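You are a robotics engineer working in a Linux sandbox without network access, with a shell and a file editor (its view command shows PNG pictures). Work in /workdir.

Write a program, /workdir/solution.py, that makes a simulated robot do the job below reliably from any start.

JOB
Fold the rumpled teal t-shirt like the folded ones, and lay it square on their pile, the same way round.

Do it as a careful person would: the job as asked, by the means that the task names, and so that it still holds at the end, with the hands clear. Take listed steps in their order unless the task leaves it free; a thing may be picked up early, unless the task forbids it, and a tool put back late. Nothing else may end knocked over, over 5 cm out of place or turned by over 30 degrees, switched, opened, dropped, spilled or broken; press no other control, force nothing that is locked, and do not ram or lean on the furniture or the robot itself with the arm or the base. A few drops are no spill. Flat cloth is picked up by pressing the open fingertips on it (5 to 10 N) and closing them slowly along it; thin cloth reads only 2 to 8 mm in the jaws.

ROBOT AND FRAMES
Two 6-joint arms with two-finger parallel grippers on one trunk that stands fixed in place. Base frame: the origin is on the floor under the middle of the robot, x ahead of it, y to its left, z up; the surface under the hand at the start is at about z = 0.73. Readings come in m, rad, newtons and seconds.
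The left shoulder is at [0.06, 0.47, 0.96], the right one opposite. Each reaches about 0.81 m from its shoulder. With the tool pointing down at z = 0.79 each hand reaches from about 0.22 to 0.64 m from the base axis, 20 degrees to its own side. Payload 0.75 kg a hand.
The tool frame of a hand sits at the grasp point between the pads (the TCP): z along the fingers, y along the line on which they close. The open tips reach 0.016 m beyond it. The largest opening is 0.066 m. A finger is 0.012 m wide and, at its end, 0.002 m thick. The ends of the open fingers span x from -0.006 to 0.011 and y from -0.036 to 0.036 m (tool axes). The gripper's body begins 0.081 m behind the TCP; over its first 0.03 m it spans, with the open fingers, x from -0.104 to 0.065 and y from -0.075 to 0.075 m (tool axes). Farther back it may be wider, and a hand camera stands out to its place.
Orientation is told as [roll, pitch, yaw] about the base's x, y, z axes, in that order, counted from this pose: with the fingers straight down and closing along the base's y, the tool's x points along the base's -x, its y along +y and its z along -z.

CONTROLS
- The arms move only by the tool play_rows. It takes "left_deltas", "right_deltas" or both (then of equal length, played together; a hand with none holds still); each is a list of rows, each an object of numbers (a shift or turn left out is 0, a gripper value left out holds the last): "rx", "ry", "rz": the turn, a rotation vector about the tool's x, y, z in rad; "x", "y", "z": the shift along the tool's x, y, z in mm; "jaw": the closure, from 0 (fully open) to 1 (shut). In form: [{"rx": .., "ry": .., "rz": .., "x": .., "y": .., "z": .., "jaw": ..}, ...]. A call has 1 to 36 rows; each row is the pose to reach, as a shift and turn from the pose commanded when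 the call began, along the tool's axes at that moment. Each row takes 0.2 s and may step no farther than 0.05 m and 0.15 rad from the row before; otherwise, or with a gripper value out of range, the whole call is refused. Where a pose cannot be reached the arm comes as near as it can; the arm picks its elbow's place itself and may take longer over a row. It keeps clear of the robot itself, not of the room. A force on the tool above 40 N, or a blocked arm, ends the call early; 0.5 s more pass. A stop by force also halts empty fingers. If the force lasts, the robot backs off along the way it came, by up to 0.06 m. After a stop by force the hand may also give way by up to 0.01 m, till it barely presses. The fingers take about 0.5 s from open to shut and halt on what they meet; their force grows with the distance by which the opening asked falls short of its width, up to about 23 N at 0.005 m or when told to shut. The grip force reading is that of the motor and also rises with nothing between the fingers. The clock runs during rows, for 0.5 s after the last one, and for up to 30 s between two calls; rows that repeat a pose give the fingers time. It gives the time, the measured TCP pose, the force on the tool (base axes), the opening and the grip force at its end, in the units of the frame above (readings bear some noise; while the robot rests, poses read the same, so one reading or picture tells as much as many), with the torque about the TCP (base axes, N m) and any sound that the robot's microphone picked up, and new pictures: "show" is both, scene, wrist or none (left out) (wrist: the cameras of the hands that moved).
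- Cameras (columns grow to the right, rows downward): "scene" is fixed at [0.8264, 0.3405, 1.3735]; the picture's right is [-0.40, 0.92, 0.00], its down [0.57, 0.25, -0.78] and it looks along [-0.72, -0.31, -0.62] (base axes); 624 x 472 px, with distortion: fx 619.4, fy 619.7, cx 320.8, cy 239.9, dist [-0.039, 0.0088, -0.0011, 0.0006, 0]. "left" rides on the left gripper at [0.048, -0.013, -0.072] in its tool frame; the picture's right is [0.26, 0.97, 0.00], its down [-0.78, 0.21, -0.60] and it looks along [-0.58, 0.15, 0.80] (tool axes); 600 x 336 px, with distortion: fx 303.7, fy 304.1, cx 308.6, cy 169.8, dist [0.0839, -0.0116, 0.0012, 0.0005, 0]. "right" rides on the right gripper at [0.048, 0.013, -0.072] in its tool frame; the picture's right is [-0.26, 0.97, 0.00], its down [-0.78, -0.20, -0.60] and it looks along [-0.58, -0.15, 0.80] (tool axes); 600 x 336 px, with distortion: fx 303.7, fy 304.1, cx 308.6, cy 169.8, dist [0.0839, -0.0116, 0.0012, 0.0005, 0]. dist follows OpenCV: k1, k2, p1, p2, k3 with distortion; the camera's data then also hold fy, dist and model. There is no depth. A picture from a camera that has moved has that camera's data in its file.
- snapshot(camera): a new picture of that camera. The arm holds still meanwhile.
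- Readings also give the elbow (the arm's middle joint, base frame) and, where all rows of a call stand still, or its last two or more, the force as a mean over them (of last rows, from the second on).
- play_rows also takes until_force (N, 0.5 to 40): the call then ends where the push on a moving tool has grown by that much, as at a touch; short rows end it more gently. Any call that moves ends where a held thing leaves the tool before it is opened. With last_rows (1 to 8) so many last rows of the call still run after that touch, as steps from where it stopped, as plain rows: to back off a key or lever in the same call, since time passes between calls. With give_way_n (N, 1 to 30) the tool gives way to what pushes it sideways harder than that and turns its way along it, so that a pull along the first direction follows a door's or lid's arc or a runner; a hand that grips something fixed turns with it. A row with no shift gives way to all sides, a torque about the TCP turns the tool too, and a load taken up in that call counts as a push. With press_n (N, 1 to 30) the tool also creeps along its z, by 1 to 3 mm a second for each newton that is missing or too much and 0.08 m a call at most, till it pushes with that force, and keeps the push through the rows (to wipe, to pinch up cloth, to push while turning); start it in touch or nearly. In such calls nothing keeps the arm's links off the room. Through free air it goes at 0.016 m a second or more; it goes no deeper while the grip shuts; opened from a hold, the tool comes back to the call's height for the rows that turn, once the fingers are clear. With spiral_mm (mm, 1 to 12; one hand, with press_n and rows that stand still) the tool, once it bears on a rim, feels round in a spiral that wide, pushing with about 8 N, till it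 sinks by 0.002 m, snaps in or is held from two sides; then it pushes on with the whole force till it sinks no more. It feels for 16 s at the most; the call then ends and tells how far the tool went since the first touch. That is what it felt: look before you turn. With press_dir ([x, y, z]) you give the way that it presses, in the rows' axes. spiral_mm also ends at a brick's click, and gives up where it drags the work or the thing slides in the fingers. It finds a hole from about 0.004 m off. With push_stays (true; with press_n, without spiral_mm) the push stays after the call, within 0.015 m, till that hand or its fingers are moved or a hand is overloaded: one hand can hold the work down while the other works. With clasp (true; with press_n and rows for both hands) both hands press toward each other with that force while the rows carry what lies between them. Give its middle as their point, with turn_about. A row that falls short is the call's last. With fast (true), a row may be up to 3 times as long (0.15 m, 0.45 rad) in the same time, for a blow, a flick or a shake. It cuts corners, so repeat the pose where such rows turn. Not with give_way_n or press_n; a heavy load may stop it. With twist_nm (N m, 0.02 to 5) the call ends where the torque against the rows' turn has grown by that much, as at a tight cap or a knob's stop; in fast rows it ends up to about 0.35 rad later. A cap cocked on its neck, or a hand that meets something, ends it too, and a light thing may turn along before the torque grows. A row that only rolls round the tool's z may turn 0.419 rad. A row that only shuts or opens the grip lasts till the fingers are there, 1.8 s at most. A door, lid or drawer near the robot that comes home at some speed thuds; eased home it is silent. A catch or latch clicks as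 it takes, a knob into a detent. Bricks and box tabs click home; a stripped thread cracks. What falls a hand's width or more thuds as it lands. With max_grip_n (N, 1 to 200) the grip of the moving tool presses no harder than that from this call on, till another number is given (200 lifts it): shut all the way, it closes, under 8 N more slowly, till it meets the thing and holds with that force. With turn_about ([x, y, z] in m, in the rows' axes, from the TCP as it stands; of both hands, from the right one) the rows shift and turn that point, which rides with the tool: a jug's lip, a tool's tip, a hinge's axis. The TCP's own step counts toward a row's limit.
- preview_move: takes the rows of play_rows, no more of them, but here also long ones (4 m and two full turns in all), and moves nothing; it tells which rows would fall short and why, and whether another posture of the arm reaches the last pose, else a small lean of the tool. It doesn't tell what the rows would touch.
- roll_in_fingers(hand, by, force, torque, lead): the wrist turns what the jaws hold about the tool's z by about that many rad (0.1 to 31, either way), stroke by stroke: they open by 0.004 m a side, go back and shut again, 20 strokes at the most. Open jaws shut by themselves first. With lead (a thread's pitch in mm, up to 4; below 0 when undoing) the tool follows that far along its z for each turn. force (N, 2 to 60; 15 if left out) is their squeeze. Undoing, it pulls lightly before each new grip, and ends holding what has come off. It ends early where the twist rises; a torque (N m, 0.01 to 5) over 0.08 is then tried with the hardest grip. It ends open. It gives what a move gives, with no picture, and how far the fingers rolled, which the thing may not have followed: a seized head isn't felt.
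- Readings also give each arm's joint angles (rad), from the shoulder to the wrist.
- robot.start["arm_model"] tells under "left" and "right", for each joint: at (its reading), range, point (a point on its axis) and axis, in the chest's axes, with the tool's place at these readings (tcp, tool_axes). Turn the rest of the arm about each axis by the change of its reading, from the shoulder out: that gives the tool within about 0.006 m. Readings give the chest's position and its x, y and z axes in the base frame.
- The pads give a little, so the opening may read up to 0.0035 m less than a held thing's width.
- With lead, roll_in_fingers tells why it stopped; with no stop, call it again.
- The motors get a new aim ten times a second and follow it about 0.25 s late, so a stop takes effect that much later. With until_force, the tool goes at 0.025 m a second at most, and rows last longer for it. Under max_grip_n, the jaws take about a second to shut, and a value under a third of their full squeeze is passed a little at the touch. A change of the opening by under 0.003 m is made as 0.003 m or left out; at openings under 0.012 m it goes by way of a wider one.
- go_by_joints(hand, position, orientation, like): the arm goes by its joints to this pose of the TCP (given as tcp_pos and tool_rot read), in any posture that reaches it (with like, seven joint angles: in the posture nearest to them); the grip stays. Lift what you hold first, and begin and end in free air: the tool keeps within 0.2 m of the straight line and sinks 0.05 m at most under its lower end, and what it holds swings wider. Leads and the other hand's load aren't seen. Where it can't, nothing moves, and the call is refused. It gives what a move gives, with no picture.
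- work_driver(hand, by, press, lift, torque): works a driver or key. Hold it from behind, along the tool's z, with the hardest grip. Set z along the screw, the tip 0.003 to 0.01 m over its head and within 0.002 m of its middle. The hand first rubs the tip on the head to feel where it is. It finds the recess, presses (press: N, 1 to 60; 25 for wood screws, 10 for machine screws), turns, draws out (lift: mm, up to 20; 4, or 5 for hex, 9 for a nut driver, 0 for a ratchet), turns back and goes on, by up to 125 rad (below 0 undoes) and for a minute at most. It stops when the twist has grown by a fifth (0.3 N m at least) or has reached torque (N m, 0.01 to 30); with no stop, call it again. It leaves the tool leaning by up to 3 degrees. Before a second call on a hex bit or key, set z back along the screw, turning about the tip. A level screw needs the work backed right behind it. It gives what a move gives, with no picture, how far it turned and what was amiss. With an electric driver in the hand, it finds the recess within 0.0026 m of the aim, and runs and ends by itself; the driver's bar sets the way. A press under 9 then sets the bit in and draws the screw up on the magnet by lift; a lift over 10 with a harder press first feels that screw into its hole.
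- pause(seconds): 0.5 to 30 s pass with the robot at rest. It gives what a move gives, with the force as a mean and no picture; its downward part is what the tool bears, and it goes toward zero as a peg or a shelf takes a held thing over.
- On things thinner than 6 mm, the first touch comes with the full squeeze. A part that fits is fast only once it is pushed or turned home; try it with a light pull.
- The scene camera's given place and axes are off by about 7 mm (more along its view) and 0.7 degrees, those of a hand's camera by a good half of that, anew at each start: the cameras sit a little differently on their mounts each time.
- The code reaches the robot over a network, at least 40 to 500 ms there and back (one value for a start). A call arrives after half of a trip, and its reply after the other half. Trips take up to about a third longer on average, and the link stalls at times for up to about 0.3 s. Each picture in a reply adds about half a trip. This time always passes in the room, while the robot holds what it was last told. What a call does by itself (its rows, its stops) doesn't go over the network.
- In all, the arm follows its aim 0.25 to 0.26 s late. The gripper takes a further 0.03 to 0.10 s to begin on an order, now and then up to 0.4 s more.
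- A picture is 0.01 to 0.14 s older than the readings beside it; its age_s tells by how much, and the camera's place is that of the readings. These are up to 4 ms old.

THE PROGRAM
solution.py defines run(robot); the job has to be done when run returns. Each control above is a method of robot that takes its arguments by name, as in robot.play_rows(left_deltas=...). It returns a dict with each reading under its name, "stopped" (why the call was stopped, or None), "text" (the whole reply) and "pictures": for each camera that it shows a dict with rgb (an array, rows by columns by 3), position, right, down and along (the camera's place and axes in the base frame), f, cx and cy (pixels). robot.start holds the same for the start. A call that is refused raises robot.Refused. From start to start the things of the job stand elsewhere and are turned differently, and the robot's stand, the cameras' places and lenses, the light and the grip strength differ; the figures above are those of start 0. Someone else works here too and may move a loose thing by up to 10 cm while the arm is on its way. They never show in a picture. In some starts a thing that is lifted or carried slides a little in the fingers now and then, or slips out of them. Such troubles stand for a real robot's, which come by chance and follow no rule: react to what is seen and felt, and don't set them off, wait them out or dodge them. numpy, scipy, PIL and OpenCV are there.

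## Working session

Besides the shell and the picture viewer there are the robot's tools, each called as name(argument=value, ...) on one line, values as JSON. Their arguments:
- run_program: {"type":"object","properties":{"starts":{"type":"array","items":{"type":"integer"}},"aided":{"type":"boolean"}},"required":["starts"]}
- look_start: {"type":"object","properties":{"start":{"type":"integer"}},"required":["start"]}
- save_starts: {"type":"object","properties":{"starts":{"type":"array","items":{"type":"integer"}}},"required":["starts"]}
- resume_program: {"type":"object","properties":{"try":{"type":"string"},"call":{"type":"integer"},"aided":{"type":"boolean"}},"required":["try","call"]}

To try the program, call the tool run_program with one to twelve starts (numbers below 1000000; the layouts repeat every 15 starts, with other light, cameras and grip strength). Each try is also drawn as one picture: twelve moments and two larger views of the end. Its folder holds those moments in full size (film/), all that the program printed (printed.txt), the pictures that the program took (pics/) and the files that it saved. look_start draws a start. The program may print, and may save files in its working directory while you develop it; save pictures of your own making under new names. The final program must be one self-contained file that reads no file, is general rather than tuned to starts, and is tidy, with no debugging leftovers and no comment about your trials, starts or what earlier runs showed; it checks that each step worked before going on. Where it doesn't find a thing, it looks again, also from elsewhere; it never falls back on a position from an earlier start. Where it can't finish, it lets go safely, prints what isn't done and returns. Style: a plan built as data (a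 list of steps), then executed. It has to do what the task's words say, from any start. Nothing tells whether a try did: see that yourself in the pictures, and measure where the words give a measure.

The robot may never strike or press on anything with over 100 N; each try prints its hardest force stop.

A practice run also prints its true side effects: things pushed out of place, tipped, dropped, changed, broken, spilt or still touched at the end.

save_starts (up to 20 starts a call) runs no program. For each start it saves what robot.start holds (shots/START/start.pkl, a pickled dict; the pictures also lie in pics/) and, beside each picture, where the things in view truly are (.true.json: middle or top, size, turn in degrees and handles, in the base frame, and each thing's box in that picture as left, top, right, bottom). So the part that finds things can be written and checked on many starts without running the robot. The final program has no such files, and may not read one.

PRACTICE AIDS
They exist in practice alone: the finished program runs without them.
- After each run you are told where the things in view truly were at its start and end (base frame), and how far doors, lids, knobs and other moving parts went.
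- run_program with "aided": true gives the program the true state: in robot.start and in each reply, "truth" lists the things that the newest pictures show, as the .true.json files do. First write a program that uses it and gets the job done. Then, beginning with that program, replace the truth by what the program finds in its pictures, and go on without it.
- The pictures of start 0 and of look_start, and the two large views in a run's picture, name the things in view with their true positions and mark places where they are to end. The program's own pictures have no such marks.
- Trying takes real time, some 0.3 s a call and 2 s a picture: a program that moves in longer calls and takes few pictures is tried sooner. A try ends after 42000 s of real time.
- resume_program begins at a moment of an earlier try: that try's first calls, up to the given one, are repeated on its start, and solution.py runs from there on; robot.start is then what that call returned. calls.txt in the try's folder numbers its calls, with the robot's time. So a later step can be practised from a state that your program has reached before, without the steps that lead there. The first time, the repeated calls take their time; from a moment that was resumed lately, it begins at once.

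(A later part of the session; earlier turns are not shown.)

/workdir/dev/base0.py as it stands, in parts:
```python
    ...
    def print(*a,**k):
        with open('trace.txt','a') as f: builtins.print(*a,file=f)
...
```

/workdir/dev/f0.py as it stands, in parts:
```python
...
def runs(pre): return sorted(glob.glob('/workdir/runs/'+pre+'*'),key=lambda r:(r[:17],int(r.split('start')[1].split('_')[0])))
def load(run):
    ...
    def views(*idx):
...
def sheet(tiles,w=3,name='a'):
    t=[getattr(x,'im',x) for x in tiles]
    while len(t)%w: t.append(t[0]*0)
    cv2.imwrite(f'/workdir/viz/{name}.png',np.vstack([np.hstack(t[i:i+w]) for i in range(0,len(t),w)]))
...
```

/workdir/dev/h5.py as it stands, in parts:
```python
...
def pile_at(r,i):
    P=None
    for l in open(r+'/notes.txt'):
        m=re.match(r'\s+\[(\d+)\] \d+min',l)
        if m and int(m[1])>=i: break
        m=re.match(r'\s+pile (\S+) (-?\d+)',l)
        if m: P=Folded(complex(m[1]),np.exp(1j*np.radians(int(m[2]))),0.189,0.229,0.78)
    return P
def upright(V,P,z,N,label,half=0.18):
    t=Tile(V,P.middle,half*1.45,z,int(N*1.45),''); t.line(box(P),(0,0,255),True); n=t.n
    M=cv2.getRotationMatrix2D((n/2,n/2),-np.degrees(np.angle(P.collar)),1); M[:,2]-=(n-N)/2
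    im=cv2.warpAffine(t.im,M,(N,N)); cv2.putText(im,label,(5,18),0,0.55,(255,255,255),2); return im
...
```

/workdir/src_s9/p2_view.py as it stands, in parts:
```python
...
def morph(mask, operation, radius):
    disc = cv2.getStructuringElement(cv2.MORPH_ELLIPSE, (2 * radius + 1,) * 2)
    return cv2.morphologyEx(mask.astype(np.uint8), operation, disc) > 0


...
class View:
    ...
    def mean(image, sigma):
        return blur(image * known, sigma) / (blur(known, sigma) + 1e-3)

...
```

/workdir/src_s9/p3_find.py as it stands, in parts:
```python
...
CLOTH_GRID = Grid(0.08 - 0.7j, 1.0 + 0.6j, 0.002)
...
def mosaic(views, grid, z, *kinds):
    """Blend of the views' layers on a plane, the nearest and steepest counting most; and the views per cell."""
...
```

```bash
cd /workdir; for p in 154:187 156:367 160:140 161:165 151:172; do s=${p%:*}; c=${p#*:}; echo == $s; grep -n -B7 -A9 "^\[$c\]" runs/039_start$s/trace.txt | cut -c1-250 | grep -v " pile n="; done
```

```text
== 154
252-##     pile (0.502-0.045j) -19 b[0.502, -0.051]-105 o[0.497, -0.07]-104
253-##     [183] slide Pl2 sh0 (-0.101+0.118j) (0.023-0.182j) -> (0.528-0.157j) 15
254-[183] return_pile n=27 t=667.7 real=3825 r:[ 0.28 -0.29  1.2 ] e=[ 2.988 -8.17  -4.853] F=[0.9, -0.1, -6.2] w=0.0655
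255-[184] return_pile n=15 t=671.3 real=3827 l:[0.432 0.119 0.911] e=[ 1.898  0.394 14.731] F=[3.1, -1.7, 5.3] w=0.0
256-[185] return_pile n=11 t=674.1 real=3832 l:[0.442 0.1   0.755] e=[0.236 0.811 9.767] F=[-9.4, 7.9, 6.3] w=0.0
257-[186] return_pile n=2 t=675.1 real=3841 l:[0.44  0.092 0.747] e=[1.001 1.009 9.832] F=[-8.9, 7.8, 5.9] w=0.0
258:[187] return_pile n=20 t=679.3 real=3879 l:[ 0.415 -0.089  0.747] e=[18.922 57.417  9.459] F=[12.8, -16.1, 0.3] w=0.0 stopped:stopped in row 19 (left hand): the force on the tool passed its limit at 40 N (the readings are from after the stop); th
259-[188] return_pile n=7 t=681.3 real=3887 l:[ 0.426 -0.006  0.911] e=[ 1.115  1.758 -0.273] F=[8.1, -9.6, 2.0] w=0.0 stops so far:1, the hardest at 40 N
264-##     pile (0.526-0.139j) 2 b[0.527, -0.146]-83 o[0.529, -0.165]-82
265-##     [193] slide Pr2 sh0 (-0.104+0.117j) (0.067-0.17j) -> (0.619-0.227j) 33
266-[193] return_pile n=14 t=698.3 real=3901 r:[ 0.389 -0.017  0.91 ] e=[-0.148 -0.663  2.913] F=[-8.6, -19.0, -0.7] w=0.0 stops so far:1, the hardest at 40 N
267-[194] return_pile n=11 t=701.1 real=3903 r:[ 0.413 -0.028  0.757] e=[-2.293  5.666  3.985] F=[4.4, 15.0, 6.6] w=0.0 stops so far:1, the hardest at 40 N
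== 156
557-##     pile (0.379-0.523j) -3 b[0.392, -0.521]-90 o[0.387, -0.518]-93
558-##     [364] slide Dr1 sh0 (-0.1+0.091j) (0.069+0.158j) -> (0.392-0.415j) -28
559-[364] draw_pile n=24 t=950.6 real=1944 r:[ 0.286 -0.406  0.919] e=[-3.142 -2.299 -6.666] F=[9.0, 4.5, -1.1] w=0.0
560-[365] draw_pile n=11 t=953.4 real=1946 r:[ 0.282 -0.421  0.761] e=[-0.001  1.425 -0.545] F=[2.9, 2.9, 3.9] w=0.0
561-[366] draw_pile n=2 t=954.5 real=1947 r:[ 0.282 -0.428  0.753] e=[0.994 5.038 4.352] F=[-4.0, 10.9, 33.2] w=0.0
562:[367] draw_pile n=15 t=958.1 real=1952 r:[ 0.351 -0.271  0.753] e=[-26.979 -60.702  -8.66 ] F=[4.1, 4.6, 5.5] w=0.0 stopped:stopped in row 15 (right hand): the force on the tool passed its limit at 60 N (the readings are from after the stop); the
563-[368] draw_pile n=7 t=960.2 real=1953 r:[ 0.327 -0.31   0.911] e=[-0.318 -0.177  5.174] F=[2.7, 0.6, 4.7] w=0.0 stops so far:1, the hardest at 60 N
567-##     pile (0.381-0.524j) -4 b[0.393, -0.521]-90 o[0.389, -0.52]-94
568-##     [372] slide Dr1 sh1 (-0.033+0.091j) 0.172j -> (0.374-0.368j) -8
569-[372] draw_pile n=19 t=981.5 real=1974 r:[ 0.359 -0.405  0.919] e=[-0.171 -2.015 -8.434] F=[9.2, 3.6, -1.3] w=0.0 stops so far:1, the hardest at 60 N
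570-[373] draw_pile n=11 t=984.4 real=1976 r:[ 0.359 -0.42   0.761] e=[ 0.35   1.316 -0.223] F=[2.4, 2.5, 4.7] w=0.0 stops so far:1, the hardest at 60 N
571-[374] draw_pile n=2 t=985.4 real=1977 r:[ 0.359 -0.427  0.753] e=[0.925 1.765 0.265] F=[1.2, 3.9, 8.9] w=0.0 stops so far:1, the hardest at 60 N
== 160
192-##     pile (0.494-0.325j) -31 b[0.498, -0.317]-124 o[0.494, -0.324]-122
193-##     [137] slide Pr1 sh0 (-0.137-0.023j) (0.138-0.054j) -> (0.581-0.393j) -25
194-[137] return_pile n=34 t=528.6 real=2802 r:[ 0.347 -0.246  0.911] e=[ -0.386  -1.496 -11.001] F=[7.5, 9.0, -1.8] w=0.0
195-[138] return_pile n=11 t=531.5 real=2805 r:[ 0.358 -0.256  0.753] e=[-2.317 -0.693 -0.674] F=[-1.5, -1.2, 3.7] w=0.0
196-[139] return_pile n=2 t=532.7 real=2806 r:[ 0.364 -0.26   0.745] e=[-4.454 -2.981  0.479] F=[-10.8, -5.6, 14.8] w=0.0
197:[140] return_pile n=18 t=537.0 real=2845 r:[ 0.447 -0.383  0.745] e=[-24.262  44.272   2.705] F=[1.4, -0.8, 2.0] w=0.0 stopped:stopped in row 18 (right hand): the force on the tool passed its limit at 48 N (the readings are from after the stop); 
198-[141] return_pile n=7 t=539.1 real=2857 r:[ 0.408 -0.324  0.914] e=[-0.132  1.692  3.514] F=[1.5, 0.8, 4.1] w=0.0 stops so far:1, the hardest at 48 N
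202-##     pile (0.562-0.372j) -19 b[0.567, -0.367]-113 o[0.562, -0.374]-111
203-##     [145] slide Dr1 sh0 (-0.1+0.091j) (-0.137-0.011j) -> (0.478-0.319j) -11
204-[145] return_pile n=11 t=557.7 real=2872 r:[ 0.518 -0.219  0.919] e=[-3.831 -0.368 -6.879] F=[-18.1, -12.7, -0.9] w=0.0 stops so far:1, the hardest at 48 N
205-[146] return_pile n=11 t=560.7 real=2874 r:[ 0.521 -0.236  0.762] e=[-3.813  1.234 -6.923] F=[6.8, 5.4, 0.5] w=0.0 stops so far:1, the hardest at 48 N
206-[147] return_pile n=2 t=561.8 real=2879 r:[ 0.518 -0.243  0.754] e=[-5.603  6.7   -6.226] F=[12.4, 14.1, 4.8] w=0.0 stops so far:1, the hardest at 48 N
== 161
230-##     pile (0.489-0.265j) -27 b[0.502, -0.264]-118 o[0.495, -0.268]-115
231-##     [162] slide Pr1 sh0 (-0.138-0.077j) (0.109-0.028j) -> (0.561-0.286j) -13
232-[162] return_pile n=22 t=625.9 real=3249 r:[ 0.314 -0.262  0.911] e=[-1.058  0.273 -7.939] F=[6.4, 8.8, -0.8] w=0.0 stops so far:1, the hardest at 49 N
233-[163] return_pile n=11 t=628.8 real=3251 r:[ 0.326 -0.27   0.753] e=[-2.852 -1.81  -1.776] F=[-5.0, -4.5, 5.3] w=0.0 stops so far:1, the hardest at 49 N
234-[164] return_pile n=2 t=629.9 real=3252 r:[ 0.333 -0.273  0.745] e=[-2.247 -1.507 -1.602] F=[-6.6, -5.6, 5.5] w=0.0 stops so far:1, the hardest at 49 N
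235:[165] return_pile n=16 t=632.8 real=3262 r:[ 0.417 -0.349  0.745] e=[-81.592  73.309  -0.846] F=[1.7, 1.1, 0.9] w=0.0 stopped:stopped in row 11 (right hand): the force on the tool passed its limit at 46 N (the readings are from after the stop); t
236-[166] return_pile n=7 t=634.9 real=3270 r:[ 0.32  -0.263  0.912] e=[-0.734  0.712  2.761] F=[1.0, 1.3, 4.2] w=0.0 stops so far:2, the hardest at 49 N
240-##     pile (0.491-0.265j) -28 b[0.505, -0.265]-117 o[0.497, -0.269]-115
241-##     [170] slide Pr1 sh1 (-0.137+0.005j) (0.068-0.037j) -> (0.536-0.304j) -26
242-[170] return_pile n=21 t=660.2 real=3290 r:[ 0.355 -0.191  0.911] e=[ -1.907  -0.781 -13.486] F=[6.5, 11.3, -1.8] w=0.0 stops so far:2, the hardest at 49 N
243-[171] return_pile n=11 t=663.1 real=3292 r:[ 0.367 -0.198  0.753] e=[-2.532 -2.416 -1.893] F=[-4.1, -4.2, 5.0] w=0.0 stops so far:2, the hardest at 49 N
244-[172] return_pile n=2 t=664.2 real=3293 r:[ 0.374 -0.202  0.745] e=[-4.233 -3.999 -2.065] F=[-7.4, -7.9, 7.3] w=0.0 stops so far:2, the hardest at 49 N
== 151
232-##     pile (0.5-0.32j) -31 b[0.511, -0.317]-125 o[0.504, -0.324]-121
233-##     [169] slide Pr1 sh0 (-0.138-0.077j) (0.109-0.028j) -> (0.571-0.342j) -20
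234-[169] return_pile n=20 t=585.1 real=3032 r:[ 0.342 -0.275  0.911] e=[-2.23  -0.717 -7.471] F=[6.3, 8.7, -2.1] w=0.0
235-[170] return_pile n=11 t=587.8 real=3034 r:[ 0.353 -0.285  0.754] e=[-0.27  -0.442  1.44 ] F=[-2.5, -2.0, 4.8] w=0.0
236-[171] return_pile n=2 t=588.8 real=3035 r:[ 0.359 -0.29   0.746] e=[-1.579 -2.268  1.814] F=[-5.9, -4.1, 6.6] w=0.0
237:[172] return_pile n=16 t=591.5 real=3042 r:[ 0.433 -0.375  0.746] e=[-69.685  81.262   4.684] F=[2.6, -3.8, 4.4] w=0.0007 stopped:stopped in row 11 (right hand): the force on the tool passed its limit at 58 N (the readings are from after the stop
238-[173] return_pile n=7 t=593.5 real=3087 r:[ 0.346 -0.28   0.914] e=[-2.258  3.216  2.691] F=[0.6, 0.5, 5.5] w=0.0 stops so far:1, the hardest at 58 N
242-##     pile (0.486-0.285j) -20 b[0.48, -0.274]-117 o[0.483, -0.286]-112
243-##     [177] slide Pr1 sh0 (-0.137+0.032j) (0.115-0.063j) -> (0.547-0.352j) -28
244-[177] return_pile n=23 t=611.8 real=3105 r:[ 0.347 -0.174  0.911] e=[ -0.529  -1.861 -16.1  ] F=[7.9, 10.6, -2.4] w=0.0 stops so far:1, the hardest at 58 N
245-[178] return_pile n=11 t=614.5 real=3107 r:[ 0.359 -0.182  0.753] e=[-2.998 -1.512 -3.1  ] F=[-3.6, -4.0, 4.8] w=0.0 stops so far:1, the hardest at 58 N
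246-[179] return_pile n=2 t=615.5 real=3109 r:[ 0.366 -0.185  0.745] e=[-2.498 -2.656 -2.979] F=[-6.4, -8.2, 6.0] w=0.0 stops so far:1, the hardest at 58 N
```

```bash
cd /workdir; python dev/j6.py > /dev/null 2>&1; cat > dev/j8.py <<'EOF'
import pickle,numpy as np
from scipy.optimize import least_squares
np.set_printoptions(precision=3,suppress=True,linewidth=170)
D=pickle.load(open('/tmp/slides.pkl','rb'))
R=[d for d in D if d[1]=='P' and abs(d[7])<1.2]
p,w,s,t=(np.array([d[k] for d in R]) for k in (4,5,6,7))
u=w/abs(w); spot=p+0.011*u; way=w-0.023*u
end=abs(spot.real)>0.12
out=np.where(end,np.sign(spot.real),1j*np.sign(spot.imag)); frame=-1j*out
spot,way,s=spot/frame,way/frame,s/frame
moved=s+spot*np.exp(1j*t)-spot
ok=abs(moved-way)<0.06
def sim(spot,way,f,a,b,n=4):
    fol=f*way.real+1j*way.imag; t=np.zeros(len(spot))
    for k in range(n):
        u=fol*np.exp(-1j*t)/n; t+=a*spot.real*u.imag-b*spot.imag*u.real
    return t,fol
for name,m in (('end',end&ok),('side',~end&ok)):
    def res(x):
        tt,fol=sim(spot[m],way[m],*x); e=(fol+x[3]*0 if len(x)>3 else fol)-moved[m]
        return np.r_[(tt-t[m])*0.14,e.real,e.imag]
    r=least_squares(res,[0.75,32,12],loss='soft_l1',f_scale=0.01); n=m.sum()
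    print(name,n,r.x,np.degrees(res(r.x)[:n].std()/0.14),res(r.x)[n:].reshape(2,-1).std(1),res(r.x)[n:].reshape(2,-1).mean(1))
    e=res([0.75,32,12]); print('  old',np.degrees(e[:n].std()/0.14),e[n:].reshape(2,-1).std(1))
    tt,fol=sim(spot[m],way[m],*r.x)
    if name=='end':
      for k in np.argsort(np.angle(way[m]*1j)): print(f'   {np.array(R,object)[m][k][0]} spot {spot[m][k]:.2f} len {abs(way[m][k]):.2f} bearing {np.angle(way[m][k]*1j):.2f} turn {np.degrees(t[m][k]):.0f} model {np.degrees(tt[k]):.0f} moved {moved[m][k]*1000:.0f} way {way[m][k]*1000:.0f}')
EOF
python dev/j8.py
```

```text
end 48 [ 0.722 26.186 31.813] 1.9967873066591202 [0.004 0.007] [0.    0.003]
  old 4.312927721088365 [0.004 0.007]
   039_start151 spot 0.03+0.13j len 0.11 bearing -0.50 turn 7 model 6 moved -44-103j way -52-95j
   039_start153 spot 0.08+0.13j len 0.07 bearing -0.50 turn -3 model -2 moved -17-74j way -35-64j
   039_start155 spot 0.08+0.13j len 0.07 bearing -0.50 turn -6 model -2 moved -19-76j way -35-64j
   039_start155 spot 0.08+0.13j len 0.07 bearing -0.50 turn -1 model -2 moved -28-74j way -35-64j
   039_start158 spot 0.08+0.13j len 0.07 bearing -0.50 turn -4 model -2 moved -19-69j way -35-64j
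   039_start161 spot 0.03+0.13j len 0.07 bearing -0.50 turn 2 model 4 moved -26-74j way -35-64j
   039_start163 spot 0.08+0.13j len 0.07 bearing -0.50 turn 0 model -2 moved -22-54j way -35-64j
   039_start162 spot 0.03+0.13j len 0.13 bearing -0.50 turn 8 model 7 moved -47-109j way -60-110j
   039_start162 spot 0.08+0.13j len 0.09 bearing -0.50 turn -4 model -3 moved -23-89j way -43-79j
   039_start164 spot 0.08+0.13j len 0.14 bearing -0.50 turn -4 model -4 moved -44-138j way -68-125j
   039_start161 spot -0.00+0.13j len 0.05 bearing -0.50 turn 4 model 5 moved -17-47j way -26-48j
   039_start151 spot 0.05+0.13j len 0.05 bearing -0.50 turn 1 model 1 moved -22-45j way -26-48j
   039_start153 spot 0.08+0.13j len 0.05 bearing -0.50 turn -5 model -1 moved -14-57j way -26-48j
   039_start155 spot 0.05+0.13j len 0.06 bearing -0.38 turn -1 model -1 moved -16-60j way -21-52j
   039_start153 spot -0.03+0.13j len 0.11 bearing -0.38 turn 13 model 12 moved -33-103j way -40-100j
   039_start151 spot -0.03+0.13j len 0.11 bearing -0.38 turn 14 model 12 moved -31-97j way -40-100j
   039_start162 spot -0.00+0.13j len 0.16 bearing -0.38 turn 11 model 12 moved -45-147j way -59-149j
   039_start160 spot -0.00+0.13j len 0.16 bearing -0.38 turn 19 model 12 moved -49-145j way -59-149j
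   039_start153 spot -0.00+0.13j len 0.16 bearing -0.38 turn 12 model 12 moved -43-152j way -59-149j
   039_start156 spot -0.00+0.13j len 0.16 bearing -0.38 turn 11 model 12 moved -44-153j way -59-149j
   039_start155 spot -0.00+0.13j len 0.16 bearing -0.38 turn 10 model 12 moved -41-154j way -59-149j
   039_start155 spot -0.05+0.13j len 0.07 bearing -0.37 turn 11 model 11 moved -23-70j way -27-68j
   039_start155 spot -0.03+0.13j len 0.04 bearing -0.37 turn 5 model 4 moved -15-42j way -14-35j
   039_start160 spot -0.03+0.13j len 0.13 bearing -0.37 turn 11 model 14 moved -27-93j way -46-117j
   039_start151 spot 0.08+0.13j len 0.09 bearing -0.37 turn -5 model -5 moved -19-91j way -33-84j
   039_start160 spot 0.08+0.13j len 0.12 bearing -0.25 turn -15 model -11 moved -21-131j way -31-121j
   039_start161 spot -0.05+0.13j len 0.12 bearing -0.25 turn 18 model 18 moved -26-120j way -31-121j
   039_start162 spot 0.08+0.13j len 0.12 bearing -0.25 turn -10 model -11 moved -26-125j way -31-121j
   039_start156 spot -0.03+0.13j len 0.16 bearing -0.25 turn 18 model 16 moved -31-152j way -39-155j
   039_start162 spot 0.08+0.13j len 0.05 bearing -0.13 turn -5 model -6 moved -7-54j way -7-54j
   039_start158 spot 0.08+0.13j len 0.05 bearing -0.13 turn -4 model -6 moved -7-50j way -7-54j
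   039_start156 spot 0.08+0.13j len 0.13 bearing -0.12 turn -13 model -15 moved -17-131j way -15-124j
   039_start162 spot 0.08+0.13j len 0.07 bearing -0.00 turn -8 model -10 moved -2-80j way 0-73j
   039_start161 spot 0.08+0.13j len 0.07 bearing -0.00 turn -13 model -10 moved 2-82j way 0-73j
   039_start156 spot 0.08+0.13j len 0.09 bearing -0.00 turn -12 model -12 moved -1-97j way 0-90j
   039_start151 spot 0.03+0.13j len 0.06 bearing -0.00 turn -3 model -2 moved 2-58j way 0-55j
   039_start155 spot 0.05+0.13j len 0.07 bearing 0.13 turn -6 model -8 moved 0-77j way 9-72j
   039_start154 spot -0.03+0.13j len 0.05 bearing 0.13 turn 4 model 1 moved 1-65j way 7-54j
   039_start158 spot 0.05+0.13j len 0.06 bearing 0.24 turn -7 model -7 moved 14-56j way 13-54j
   039_start161 spot 0.05+0.13j len 0.11 bearing 0.25 turn -16 model -15 moved 18-105j way 26-104j
   039_start163 spot 0.05+0.13j len 0.09 bearing 0.37 turn -11 model -13 moved 21-77j way 33-84j
   039_start157 spot -0.08+0.13j len 0.13 bearing 0.37 turn 5 model 8 moved 26-116j way 46-117j
   039_start160 spot 0.08+0.13j len 0.04 bearing 0.37 turn -7 model -7 moved 11-47j way 14-35j
   039_start151 spot 0.03+0.13j len 0.07 bearing 0.37 turn -7 model -8 moved 18-68j way 27-68j
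   039_start156 spot 0.05+0.13j len 0.07 bearing 0.37 turn -11 model -11 moved 23-73j way 27-68j
   039_start151 spot 0.05+0.13j len 0.06 bearing 0.38 turn -9 model -8 moved 18-59j way 21-52j
   039_start156 spot 0.05+0.13j len 0.06 bearing 0.38 turn -9 model -8 moved 18-58j way 21-52j
   039_start158 spot -0.03+0.13j len 0.02 bearing 0.50 turn -1 model -1 moved 8-15j way 10-18j
side 61 [ 0.665 30.898 22.009] 5.571542786948877 [0.012 0.014] [0.001 0.001]
  old 5.77386886729997 [0.013 0.014]
```

```bash
cd /workdir; cat dev/j3.py; cat dev/k2.py; cat dev/v1.py; cat dev/g1.py
```

```text
# last look of each run, collar up in the TRUE frame of the orange shirt, with true corners; RUNS [size cols] [raw]
exec(open('/workdir/dev/f0.py').read())
import re
def tile(r,log,views,i,N,raw=False):
    tr={x['name']:x for o in log[:i+1] for x in o.get('truth',[])}; O,T=tr['folded orange t-shirt'],tr['small teal t-shirt']
    P=Folded(complex(*O['centre'][:2]),np.exp(1j*np.radians(O['yaw']+90)),0.189,0.229,0.78); V=views(*range(i-2,i+1))[-3:]
    t=Tile(V,P.middle,0.17*1.45,0.797,int(N*1.45),''); t.line(box(P),(0,0,255),True); n=t.n
    for d in (-0.025,0.025): t.line(box(P._replace(width=P.width+2*d,length=P.length+2*d)),(200,200,200),True)
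    t.dot(np.array([complex(*p[:2]) for p in T['corners']]),(0,0,0),3); t.dot(complex(*T['neck'][:2]),(255,0,0),3); t.dot(np.array([complex(*p[:2]) for p in T['own_corners']]),(255,0,255),2)
    C=Cloth(V,0.798); t.line(C.outline,(255,255,255),True); L=(C.outline-P.middle)/P.collar*1000
    M=cv2.getRotationMatrix2D((n/2,n/2),-np.degrees(np.angle(P.collar)),1); M[:,2]-=(n-N)/2
    im=cv2.warpAffine(t.im,M,(N,N)); cv2.putText(im,f'{r[14:17]}_{r.split("start")[1]} [{i}] top {T["top_z"]}',(5,18),0,0.5,(255,255,255),2)
    e=(L.real.min()+114.5,L.real.max()-114.5,L.imag.min()+94.5,L.imag.max()-94.5)
    cv2.putText(im,'hem %.0f neck %.0f R %.0f L %.0f'%(-e[0],e[1],-e[2],e[3]),(5,N-8),0,0.5,(255,255,255),2)
    return [im]+([cv2.resize(np.ascontiguousarray(v.rgb[:,132:468,::-1]),(N,N),interpolation=cv2.INTER_CUBIC) for v in V] if raw else [])
if __name__=='__main__':
    T=[]; N=int(sys.argv[2]); which=[int(k) for k in os.environ.get('K','-1').split(',')]
    for r in [r for p in sys.argv[1].split(',') for r in runs(p)]:
        log,arms,views=load(r); marks=[int(m[1]) for l in open(r+'/notes.txt') for m in [re.match(r'\s+\[(\d+)\] \d+min(.*(pkg|off).*)',l)] if m]
        for k in which:
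            if -len(marks)<=k<len(marks): T+=tile(r,log,views,marks[k],N,len(sys.argv)>4)
    sheet(T,int(sys.argv[3]))
# per hand: release tip, lean, and true corner positions (true orange frame); lateral sign: + = loose side
exec(open("/workdir/dev/h5.py").read().split("\nif __name__")[0])
import re
ROWS=[]
for r in [r for p in sys.argv[1].split(',') for r in runs(p)]:
    log,arms,views=load(r); L=open(r+'/trace.txt').read().split('\n'); last=0; ev=[]
    def truth(i):
        tr={x['name']:x for o in log[:i+1] for x in o.get('truth',[])}; O,T=tr['folded orange t-shirt'],tr['small teal t-shirt']
        m,c=complex(*O['centre'][:2]),np.exp(1j*np.radians(O['yaw']+90)); return m,c,[(complex(*p[:2])-m)/c*1000 for p in T['corners']],(complex(*T['neck'][:2])-m)/c*1000
    cur={}
    for l in L:
        m=re.match(r'\[(\d+)\]',l)
        if m: last=int(m[1])
        elif re.match(r'##\s+(grip|held)',l) and log[last]['tag'] in ('stack','tuck'):
            o=log[last]; m_,c_,_,_=truth(last); T=[]
            for arm in arms:
                if arm.name+'_tcp_pos' not in o: continue
                arm.take_reading(o); p=arm.pose(); tip=p.position+FINGERTIP*p.axes[:,2]
                T.append(((flat(tip)-m_)/c_*1000,flat(p.axes[:,2])/c_,tip[2]*1000-780))
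            cur[o['tag']+l[7:11]]=sorted(T,key=lambda t:-t[0].real)
        elif re.match(r'##\s+\[\d+\] \d+min',l):
            if 'stackheld' in cur and 'S' not in cur: cur['S']=truth(last)[2:]
            elif 'tuckheld' in cur:
                if 'S' in cur and len(cur['tuckheld'])==2: cur['T']=truth(last)[2:]; ROWS.append((r[14:17]+'_'+r[-3:],cur))
                cur={}
pickle.dump(ROWS,open('/tmp/rows.pkl','wb'))
for n,c in ROWS:
    s=-np.sign(c['stackheld'][0][0].imag); S=sorted(sorted(c['S'][0],key=lambda p:s*p.imag)[:2],key=lambda p:-p.real); T=sorted(c['T'][0],key=lambda p:s*p.imag); F,Z=(sorted(x,key=lambda p:-p.real) for x in (T[:2],T[2:]))
    print(n,' || '.join(f"stack {s*c['stackheld'][k][0].imag:4.0f} ln {-s*c['stackheld'][k][1].imag:5.2f} -> {s*S[k].imag:4.0f} | pinch {s*c['tuckgrip'][k][0].imag:3.0f} rel {s*c['tuckheld'][k][0].imag:3.0f} ln {s*c['tuckheld'][k][1].imag:5.2f} z {c['tuckheld'][k][2]:2.0f} -> {s*F[k].imag:4.0f} {s*Z[k].imag:3.0f}" for k in (0,1)),f"neck {s*c['S'][1].imag:3.0f} {s*c['T'][1].imag:3.0f}")
# mosaics of each look in some runs:  v1.py PREFIX [first look] [count]
exec(open('/workdir/dev/f0.py').read())
def looks(log):
    out=[]; 
    for i,o in enumerate(log):
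        if o.get('tag')=='look' and o.get('pictures'):
            if out and all(log[k].get('tag')=='look' for k in range(out[-1][-1],i)): out[-1].append(i)
            else: out.append([i])
    return out
if __name__=='__main__':
    T=[]; lo=int(sys.argv[2]) if len(sys.argv)>2 else 1; cnt=int(sys.argv[3]) if len(sys.argv)>3 else 4; N=int(sys.argv[4]) if len(sys.argv)>4 else 300
    cols=[]
    for r in [r for p in sys.argv[1].split(',') for r in runs(p)]:
        log,arms,views=load(r); L=looks(log)[lo:lo+cnt]; col=[]
        for idx in L:
            V=views(*idx); C=Cloth(V); t=Tile(V,C.middle,0.29,0.735,N,f"{r[14:].replace('start','')} [{idx[0]}]")
            h=C.hem(); F=C.front()
            if h is not None: t.dot(h[[0,-1]],(0,0,255),2)
            if F: t.dot([F.neck,F.place(0)],(255,0,0),2)
            col.append(t.im)
        cols.append(col+[np.zeros((N,N,3),np.uint8)]*(cnt-len(col)))
    sheet([c[k] for k in range(cnt) for c in cols],len(cols) if cnt>1 else 3)
# synthetic pipeline through the planner
exec(open('/workdir/dev/f0.py').read())
sys.path.insert(0,'/workdir/dev'); from dry import Fake
def synth(poly,emblem=None,z=0.735):
    c=Cloth.__new__(Cloth); g=CLOTH_GRID; i=(np.array(poly)-g.low)/g.cell
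    m=cv2.fillPoly(np.zeros(g.shape,np.uint8),[np.round(np.stack([i.imag,i.real],1)).astype(np.int32)],1)>0
    c.mask=m; c.area=m.sum()*4e-6; c.whole=True; c.middle=g.points[m].mean(); c.depth=g.depth(m); c.outline=evenly(g.place_of(outline_of(m))); c.emblem=emblem; c.z=z
    return c
Cloth.has_moved=lambda s,v:False
def shirt(hem,way,cut=0):
    h=np.array([cut+0.159j,0.29+0.159j,0.27+0.21j,0.34+0.24j,0.395+0.15j,0.43+0.055j,0.42])-cut
    return hem+way*np.r_[h,h.conj()[::-1]]
T=[]; FS=first_slide
if os.environ.get('SL'): SLANTS=np.radians(eval(os.environ['SL']))
R=[r for r in runs('011') if len(sys.argv)<2 or r[-3:] in sys.argv[1:]]
for r in R:
    log,arms,views=load(r); S=state(r); V=views(4,5,6)
    f=Fake(globals(),log[0]); job=Job(f); job.table=S['table']; job.pile=job.home=Folded(*S['pile']); job.board=job.board_home=Folded(job.pile.middle+job.pile.collar*(0.005+0.005j),job.pile.collar,0.21,0.25,0.738); job.views_from(OVERVIEWS[-1:])
    for a in job.arms: a.walls=far_edges(job.table)
    job.cloth=Cloth(V,0.75); t0=time.time(); job.rim_reach; print('rim %.0fs '%(time.time()-t0),end='')
    t=Tile(V,0.52-0.08j,0.52,0.73,380,r[-3:]); t.line(ROOM_GRID.place_of(outline_of(job.room()>0)),(255,255,255),True)
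    M=[]; P=job.perform
    def perform(move,*a,**k): M.append(move); print('  %.1f+%.0f'%(move.effort,move.drawback),'(%.0fs)'%(time.time()-t0),end=''); P(move._replace(effort=0),*a,**k); job.views_from(OVERVIEWS)
    job.perform=perform; print(r[-3:],'eff %.1f'%job.pinch_effort(*job.cloth.tips(0.024),LOOSE),end='')
    def frame():
        h,p=M[-1].holds[-1],M[-1].holds[-2]; return h.middle,unit(p.middle-h.middle),h.line
    def setf(hem,way,cut=0,col=(0,0,255)):
        p=shirt(hem,way,cut); job.cloth=synth(p,hem+way*(0.284-cut)); t.line(p,col,True); return Front(job.cloth,hem+way*(0.43-cut),way)
    if not job.is_at_hand():
        t0=time.time(); tips=job.cloth.tips(0.024); job.fetch(); a,b=M[-1].holds[0].middle,M[-1].holds[-1].middle; t.line([a,b],(0,255,255)); o=max(tips,key=lambda p:abs(p-a))
        if abs(o-b)>0.44: o=b+0.44*unit(o-b)
        job.cloth=synth([b,(o+b)/2+0.2j*(o-b),o,(o+b)/2-0.2j*(o-b)])
    t0=time.time(); job.shake_out(); m,a,l=frame(); t.line(m+a*np.array([0.22j,-0.22j,0.25-0.16j,0.25+0.16j]),(0,0,0),True)
    job.hem=m+a*np.array([0.25-0.159j,0.25+0.159j]); job.cloth.emblem=None
    t0=time.time(); job.lay_flat(); m,a,l=frame(); job.front=setf(m,a)
    t0=time.time(); job.halve(); m,a,l=frame(); job.half=setf(m-0.02*a,a,0.2,(0,255,0)); t.dot([flat(tip_of(x,M[-1].holds[-1])) for x in job.arms],(0,255,0))
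    rnd=np.random.default_rng(1); SL=job.slide; last=[None]
    def slide(sl,mv):
        e=sl.board
        last[0]=e._replace(middle=e.middle+0.004*complex(*rnd.normal(size=2)),collar=e.collar*np.exp(0.04j*rnd.normal())); t.line(mv.holds,(255,0,255) if job.on_pile else (255,255,0))
        print(' [%s%.0f%s %.2f,%.2f %.0f]'%('PD'[sl.touch is DRAG]+next(iter(mv.poses[0])).name[0],mv.effort,'*'*len(job.shunned),e.middle.real,e.middle.imag,np.degrees(np.angle(e.collar))),end=''); job.shunned.clear(); SL(sl,mv)
    def measure(near):
        if last[0]: job.pile,job.board=carried(job.pile,job.board,last[0]),last[0]
        job.views_from(OVERVIEWS[-1:])
    NS=job.next_slide
    def ns(goal,gain=0,cloth=()):
        if gain: print(' <%.0f %.2f,%.2f %.0f>'%(gain,goal.middle.real,goal.middle.imag,np.degrees(np.angle(goal.collar))),end='')
        return NS(goal,gain,cloth)
    job.next_slide=ns
    job.slide=slide; job.measure_pile=measure; print('\n    ',end='')
    job.draw_pile(); st=job.pile; t.line(box(st),(0,128,255),True); t.line([st.middle,st.middle+0.1*st.collar],(0,128,255))
    print(' clear %.3f'%beyond(st,job.cloth.outline).min(),end='')
    t0=time.time(); job.stack()
    for arm,col in zip(job.arms,((255,0,0),(0,0,255))): t.dot([flat(tip_of(arm,M[-1].holds[k])) for k in (0,-1)],col)
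    h=M[-1].holds[-1]; side=int(np.sign(((h.middle-st.middle)/st.collar).imag)); job.loose=-side
    job.cloth=synth(shirt(st.middle+st.collar*(-0.116+0.038j*side),st.collar,0.2),st.middle+st.collar*(-0.03+0.038j*side)); job.on_pile=True; t0=time.time(); job.tuck(); job.cloth=synth(box(st._replace(width=0.185,length=0.22)),st.middle+st.collar*-0.03); job.package=job.cloth.folded(st.collar*np.exp(0.01j))._replace(collar=st.collar*np.exp(0.1j)); job.square_up(); job.stack()
    print('\n    ',end=''); job.return_pile(); print(' home',job.is_pile_home(),'%.3f'%abs(job.board.middle-job.board_home.middle),end=''); print('  bad',f.bad,'t',round(f.t),'mem',__import__('resource').getrusage(0).ru_maxrss//1024,flush=True); T.append(t)
sheet(T,4,os.environ.get('OUT','a'))
```

```bash
cd /workdir; K=1 python dev/j3.py 039 330 4 2>&1 | tail -3; python dev/k2.py 037,039 2>&1 | cut -c1-230
```

```text
037_135 stack  -92 ln  0.36 -> -114 | pinch  64 rel  77 ln -0.46 z 24 ->  -87  84 || stack  -90 ln  0.50 -> -119 | pinch  59 rel  79 ln -0.29 z  9 ->  -86  77 neck -54 -16
037_137 stack  -91 ln -0.46 -> -105 | pinch  50 rel  75 ln -0.30 z 17 ->  -89  91 || stack  -90 ln  0.74 -> -126 | pinch  50 rel  69 ln -0.37 z 13 -> -107  73 neck -43  -3
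037_139 stack  -85 ln -0.43 -> -115 | pinch  70 rel  81 ln  0.16 z 15 ->  -59  93 || stack  -86 ln  0.68 -> -113 | pinch  72 rel  80 ln -0.26 z 14 ->  -72  83 neck -41   2
037_140 stack  -86 ln -0.45 -> -111 | pinch  72 rel  86 ln -0.15 z 12 ->  -67  91 || stack  -88 ln  0.55 -> -115 | pinch  77 rel  86 ln -0.37 z 18 ->  -74  78 neck -37   8
037_144 stack  -90 ln -0.32 -> -115 | pinch  64 rel  79 ln -0.15 z 15 ->  -90  83 || stack  -91 ln  0.55 -> -116 | pinch  72 rel  85 ln -0.38 z 23 ->  -86  91 neck -46 -13
037_149 stack  -98 ln -0.46 -> -119 | pinch  45 rel  71 ln -0.29 z 20 ->  -91  97 || stack  -95 ln  0.67 -> -131 | pinch  47 rel  70 ln -0.35 z 15 -> -118  75 neck -42   6
039_151 stack  -93 ln -0.50 -> -112 | pinch  57 rel  78 ln -0.15 z 17 ->  -91  92 || stack  -93 ln  0.50 -> -112 | pinch  56 rel  77 ln -0.42 z 22 -> -110  81 neck -41  -3
039_151 stack  -94 ln -0.43 -> -119 | pinch  55 rel  76 ln -0.15 z 18 ->  -99 100 || stack  -91 ln  0.51 -> -112 | pinch  52 rel  75 ln -0.42 z 23 -> -105  80 neck -33   9
039_153 stack  -97 ln -0.16 -> -121 | pinch  50 rel  75 ln -0.45 z 20 -> -102  91 || stack -100 ln  0.61 -> -125 | pinch  50 rel  72 ln -0.37 z 21 -> -119  75 neck -38   1
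039_153 stack  -97 ln  0.02 -> -118 | pinch  48 rel  68 ln -0.45 z 19 -> -101  93 || stack -122 ln  0.18 -> -122 | pinch  32 rel  58 ln -0.33 z 20 -> -118  68 neck -26  12
039_154 stack  -87 ln -0.43 -> -105 | pinch  65 rel  82 ln  0.18 z 17 ->  -59  99 || stack  -89 ln  0.64 -> -107 | pinch  69 rel  86 ln -0.43 z  6 ->  -70  88 neck -28  19
039_154 stack  -93 ln -0.46 -> -120 | pinch  78 rel  99 ln  0.18 z 18 ->  -51 117 || stack  -88 ln  0.74 -> -117 | pinch  88 rel 116 ln -0.32 z  1 ->  -56 132 neck -57  34
039_155 stack  -85 ln -0.17 -> -115 | pinch  69 rel  84 ln -0.30 z 15 ->  -87  92 || stack  -87 ln  0.55 -> -122 | pinch  73 rel  89 ln -0.38 z 18 ->  -92  72 neck -40  -2
039_155 stack  -93 ln -0.39 -> -133 | pinch  61 rel  88 ln -0.30 z 14 -> -111  92 || stack  -88 ln  0.55 -> -116 | pinch  63 rel  87 ln -0.43 z 15 ->  -94  76 neck -54 -13
039_157 stack  -95 ln -0.37 -> -106 | pinch  50 rel  71 ln  0.15 z 15 ->  -91  86 || stack  -95 ln -0.16 -> -102 | pinch  50 rel  68 ln -0.03 z  6 ->  -83  80 neck -19  13
039_158 stack  -96 ln -0.43 -> -115 | pinch  56 rel  76 ln  0.13 z 17 -> -101  94 || stack  -96 ln  0.29 -> -112 | pinch  58 rel  77 ln -0.37 z 22 -> -103  80 neck -44  -9
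039_158 stack  -98 ln -0.43 -> -108 | pinch  65 rel  82 ln  0.14 z 18 ->  -86  99 || stack  -92 ln  0.10 -> -110 | pinch  66 rel  79 ln -0.36 z 23 ->  -84  82 neck -33   3
039_160 stack  -95 ln -0.40 -> -110 | pinch  57 rel  72 ln -0.16 z 15 ->  -97  88 || stack  -97 ln  0.55 -> -120 | pinch  57 rel  74 ln -0.36 z 23 -> -102  75 neck -30   1
039_161 stack -101 ln -0.50 -> -127 | pinch  49 rel  71 ln -0.02 z  5 -> -103  88 || stack  -95 ln  0.56 -> -119 | pinch  57 rel  79 ln -0.39 z 22 ->  -88  84 neck -43 -11
039_161 stack -103 ln -0.44 -> -124 | pinch  48 rel  71 ln -0.02 z  4 -> -104  92 || stack  -93 ln  0.57 -> -127 | pinch  56 rel  79 ln -0.39 z 23 -> -101  90 neck -38   1
039_162 stack  -99 ln -0.31 -> -118 | pinch  51 rel  72 ln -0.31 z 22 ->  -96  84 || stack  -99 ln  0.49 -> -123 | pinch  50 rel  71 ln -0.37 z 25 -> -104  73 neck -30   2
039_163 stack  -91 ln -0.42 -> -118 | pinch  63 rel  83 ln  0.14 z 15 ->  -88  91 || stack  -84 ln  0.24 -> -103 | pinch  70 rel  85 ln -0.38 z 20 ->  -76  97 neck -36  -3
039_163 stack  -89 ln -0.42 -> -116 | pinch  65 rel  83 ln  0.14 z 18 ->  -97  94 || stack  -82 ln  0.13 -> -114 | pinch  66 rel  89 ln -0.37 z 24 ->  -84  92 neck -44  -8
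039_164 stack  -98 ln -0.16 -> -114 | pinch  49 rel  72 ln -0.44 z 20 ->  -97  88 || stack  -99 ln  0.61 -> -122 | pinch  50 rel  73 ln -0.37 z 21 -> -110  83 neck -52  -9
```

View /workdir/viz/a.png

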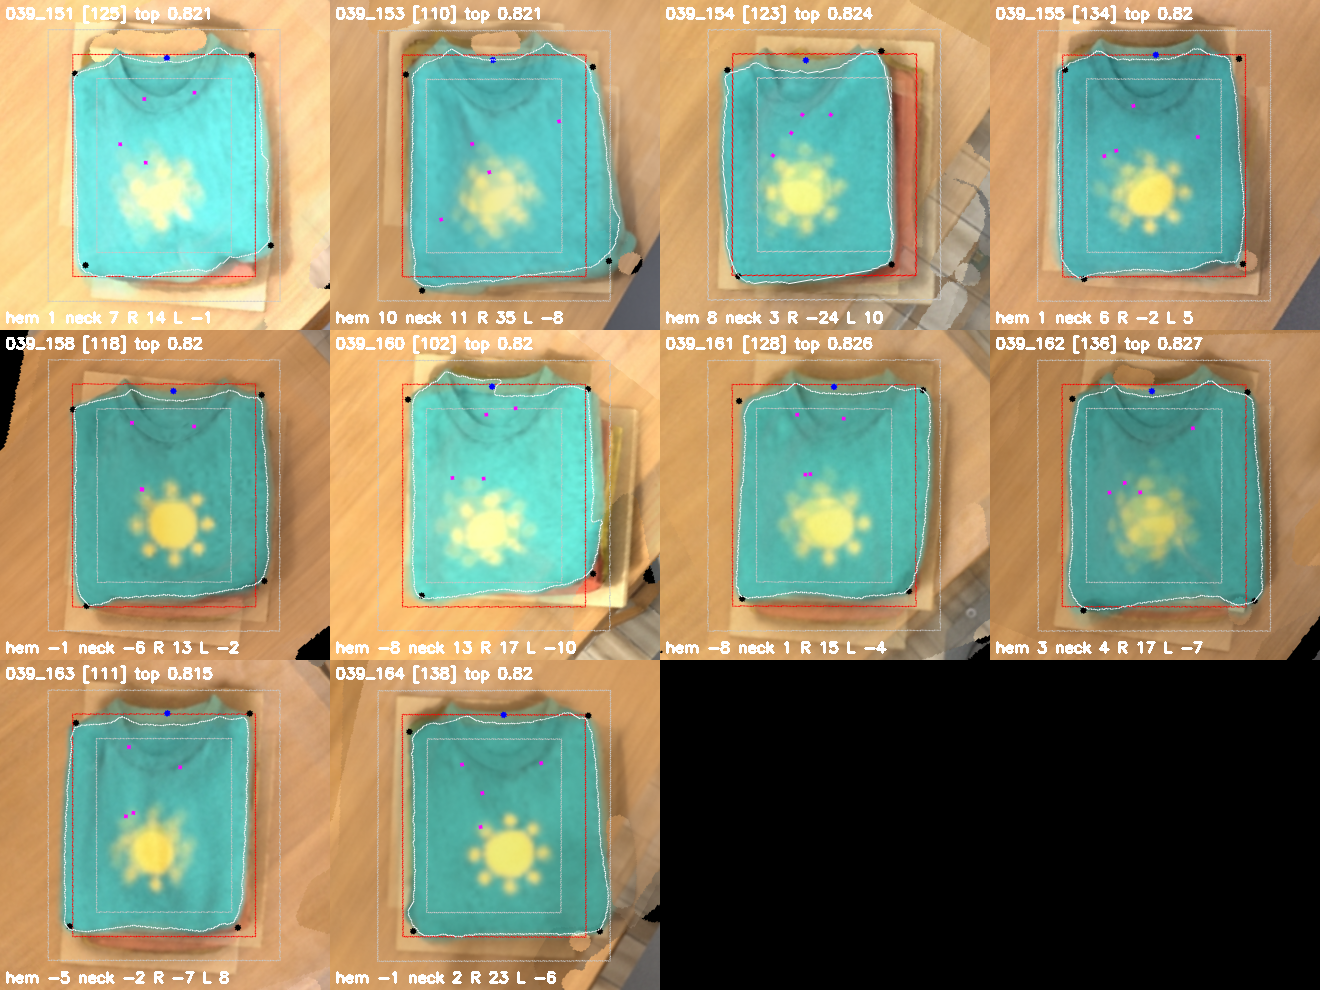

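```bash
cd /workdir; cat dev/f0.py; cat > dev/m1.py <<'EOF'
# emblem by height
exec(open("/workdir/dev/h5.py").read().split("\nif __name__")[0])
T=[]
for spec in sys.argv[1].split(','):
    r,ks=spec.split(':'); r=runs(r)[0]; log,arms,views=load(r)
    for i in map(int,ks.split('+')):
        V=views(*range(i-2,i+1))[-3:]; P=pile_at(r,i); row=[]
        for z in (0.798,0.808,0.818):
            y,_=mosaic(V,CLOTH_GRID,z,'yellow'); d=morph(y>0.5,cv2.MORPH_OPEN,8)
            T.append(upright(V,P,z,220,f'{r[-3:]} {z} {(y**2).sum():.0f} {d.sum()}'))
        for v in V:
            im=np.ascontiguousarray(v.rgb[:,:,::-1]).copy(); im[v.yellow]=(0,0,255); im[v.hidden]//=3; T.append(cv2.resize(im[:,132:468],(220,220)))
sheet(T,6)
EOF
python dev/m1.py 039_start157:131,039_start158:178,039_start164:158,039_start160:102
```

```text
import sys,pickle,time,glob,os
exec(''.join(open(f).read() for f in sorted(glob.glob('/workdir/src/p*.py'))))
np.set_printoptions(precision=3,suppress=True,linewidth=170)
MEAN=[np.mean([pickle.load(open(f,'rb'))[k] for f in glob.glob('/workdir/dev/err_*.pkl')],0)*(np.arange(17)<11) for k in (0,1)]
def runs(pre): return sorted(glob.glob('/workdir/runs/'+pre+'*'),key=lambda r:(r[:17],int(r.split('start')[1].split('_')[0])))
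def load(run):
    log=pickle.load(open(run+'/log.pkl','rb')) if os.path.exists(run+'/log.pkl') else [pickle.load(open(f,'rb')) for f in sorted(glob.glob(run+'/log/*.pkl'))]; arms=[Arm('left',1),Arm('right',-1)]
    f=f"/workdir/dev/err_{run.split('start')[1].split('_')[0]}.pkl"; E=pickle.load(open(f,'rb')) if os.path.exists(f) else MEAN
    for a,e in zip(arms,E): a.errors=e.copy()
    if os.path.exists(run+'/state.pkl'):
        S=pickle.load(open(run+'/state.pkl','rb'))
        for a,e,f in zip(arms,S['errors'],S['fingers']): a.errors=e; a.fingers=f
    def views(*idx):
        out=[]
        for i in idx:
            o=log[i]
            for a in arms:
                if a.name in (o.get('pictures') or {}):
                    j=i
                    while a.name+'_tcp_pos' not in log[j]: j-=1
                    a.take_reading(log[j]); v=View(a,o['pictures'][a.name]); v.r,v.g,v.b=np.moveaxis(v.rgb,-1,0); out.append(v)
        return out
    return log,arms,views
class Tile:
    def __init__(s,views,c,half,z=0.735,n=500,label=''):
        for v in views: v.r,v.g,v.b=np.moveaxis(v.rgb,-1,0)
        s.g=Grid(c-half*(1+1j),c+half*(1+1j),2*half/n); s.n=n
        s.im=np.ascontiguousarray(np.stack(mosaic(views,s.g,z,'b','g','r')[:3],-1)[:n,:n][::-1,::-1].astype(np.uint8)); s.text(label)
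    def text(s,t,row=0): cv2.putText(s.im,t,(5,18+18*row),0,0.55,(255,255,255),2)
    def px(s,p): i=(p-s.g.low)/s.g.cell; return (int(round(s.n-1-i.imag)),int(round(s.n-1-i.real)))
    def dot(s,p,col=(0,0,255),r=3):
        for q in np.atleast_1d(p): cv2.circle(s.im,s.px(q),r,col,-1)
    def line(s,P,col=(0,0,255),closed=False): cv2.polylines(s.im,[np.array([s.px(p) for p in P])],closed,col,1)
def sheet(tiles,w=3,name='a'):
    t=[getattr(x,'im',x) for x in tiles]
    while len(t)%w: t.append(t[0]*0)
    cv2.imwrite(f'/workdir/viz/{name}.png',np.vstack([np.hstack(t[i:i+w]) for i in range(0,len(t),w)]))
def teal(o):
    t=[t for t in o.get('truth',[]) if 'teal' in t['name']]; return t[0] if t else None
def box(F): return F.middle+F.collar*(np.array([1,1,-1,-1])*F.length/2+1j*np.array([1,-1,-1,1])*F.width/2)
def state(run): return pickle.load(open(run+'/state.pkl','rb'))
```

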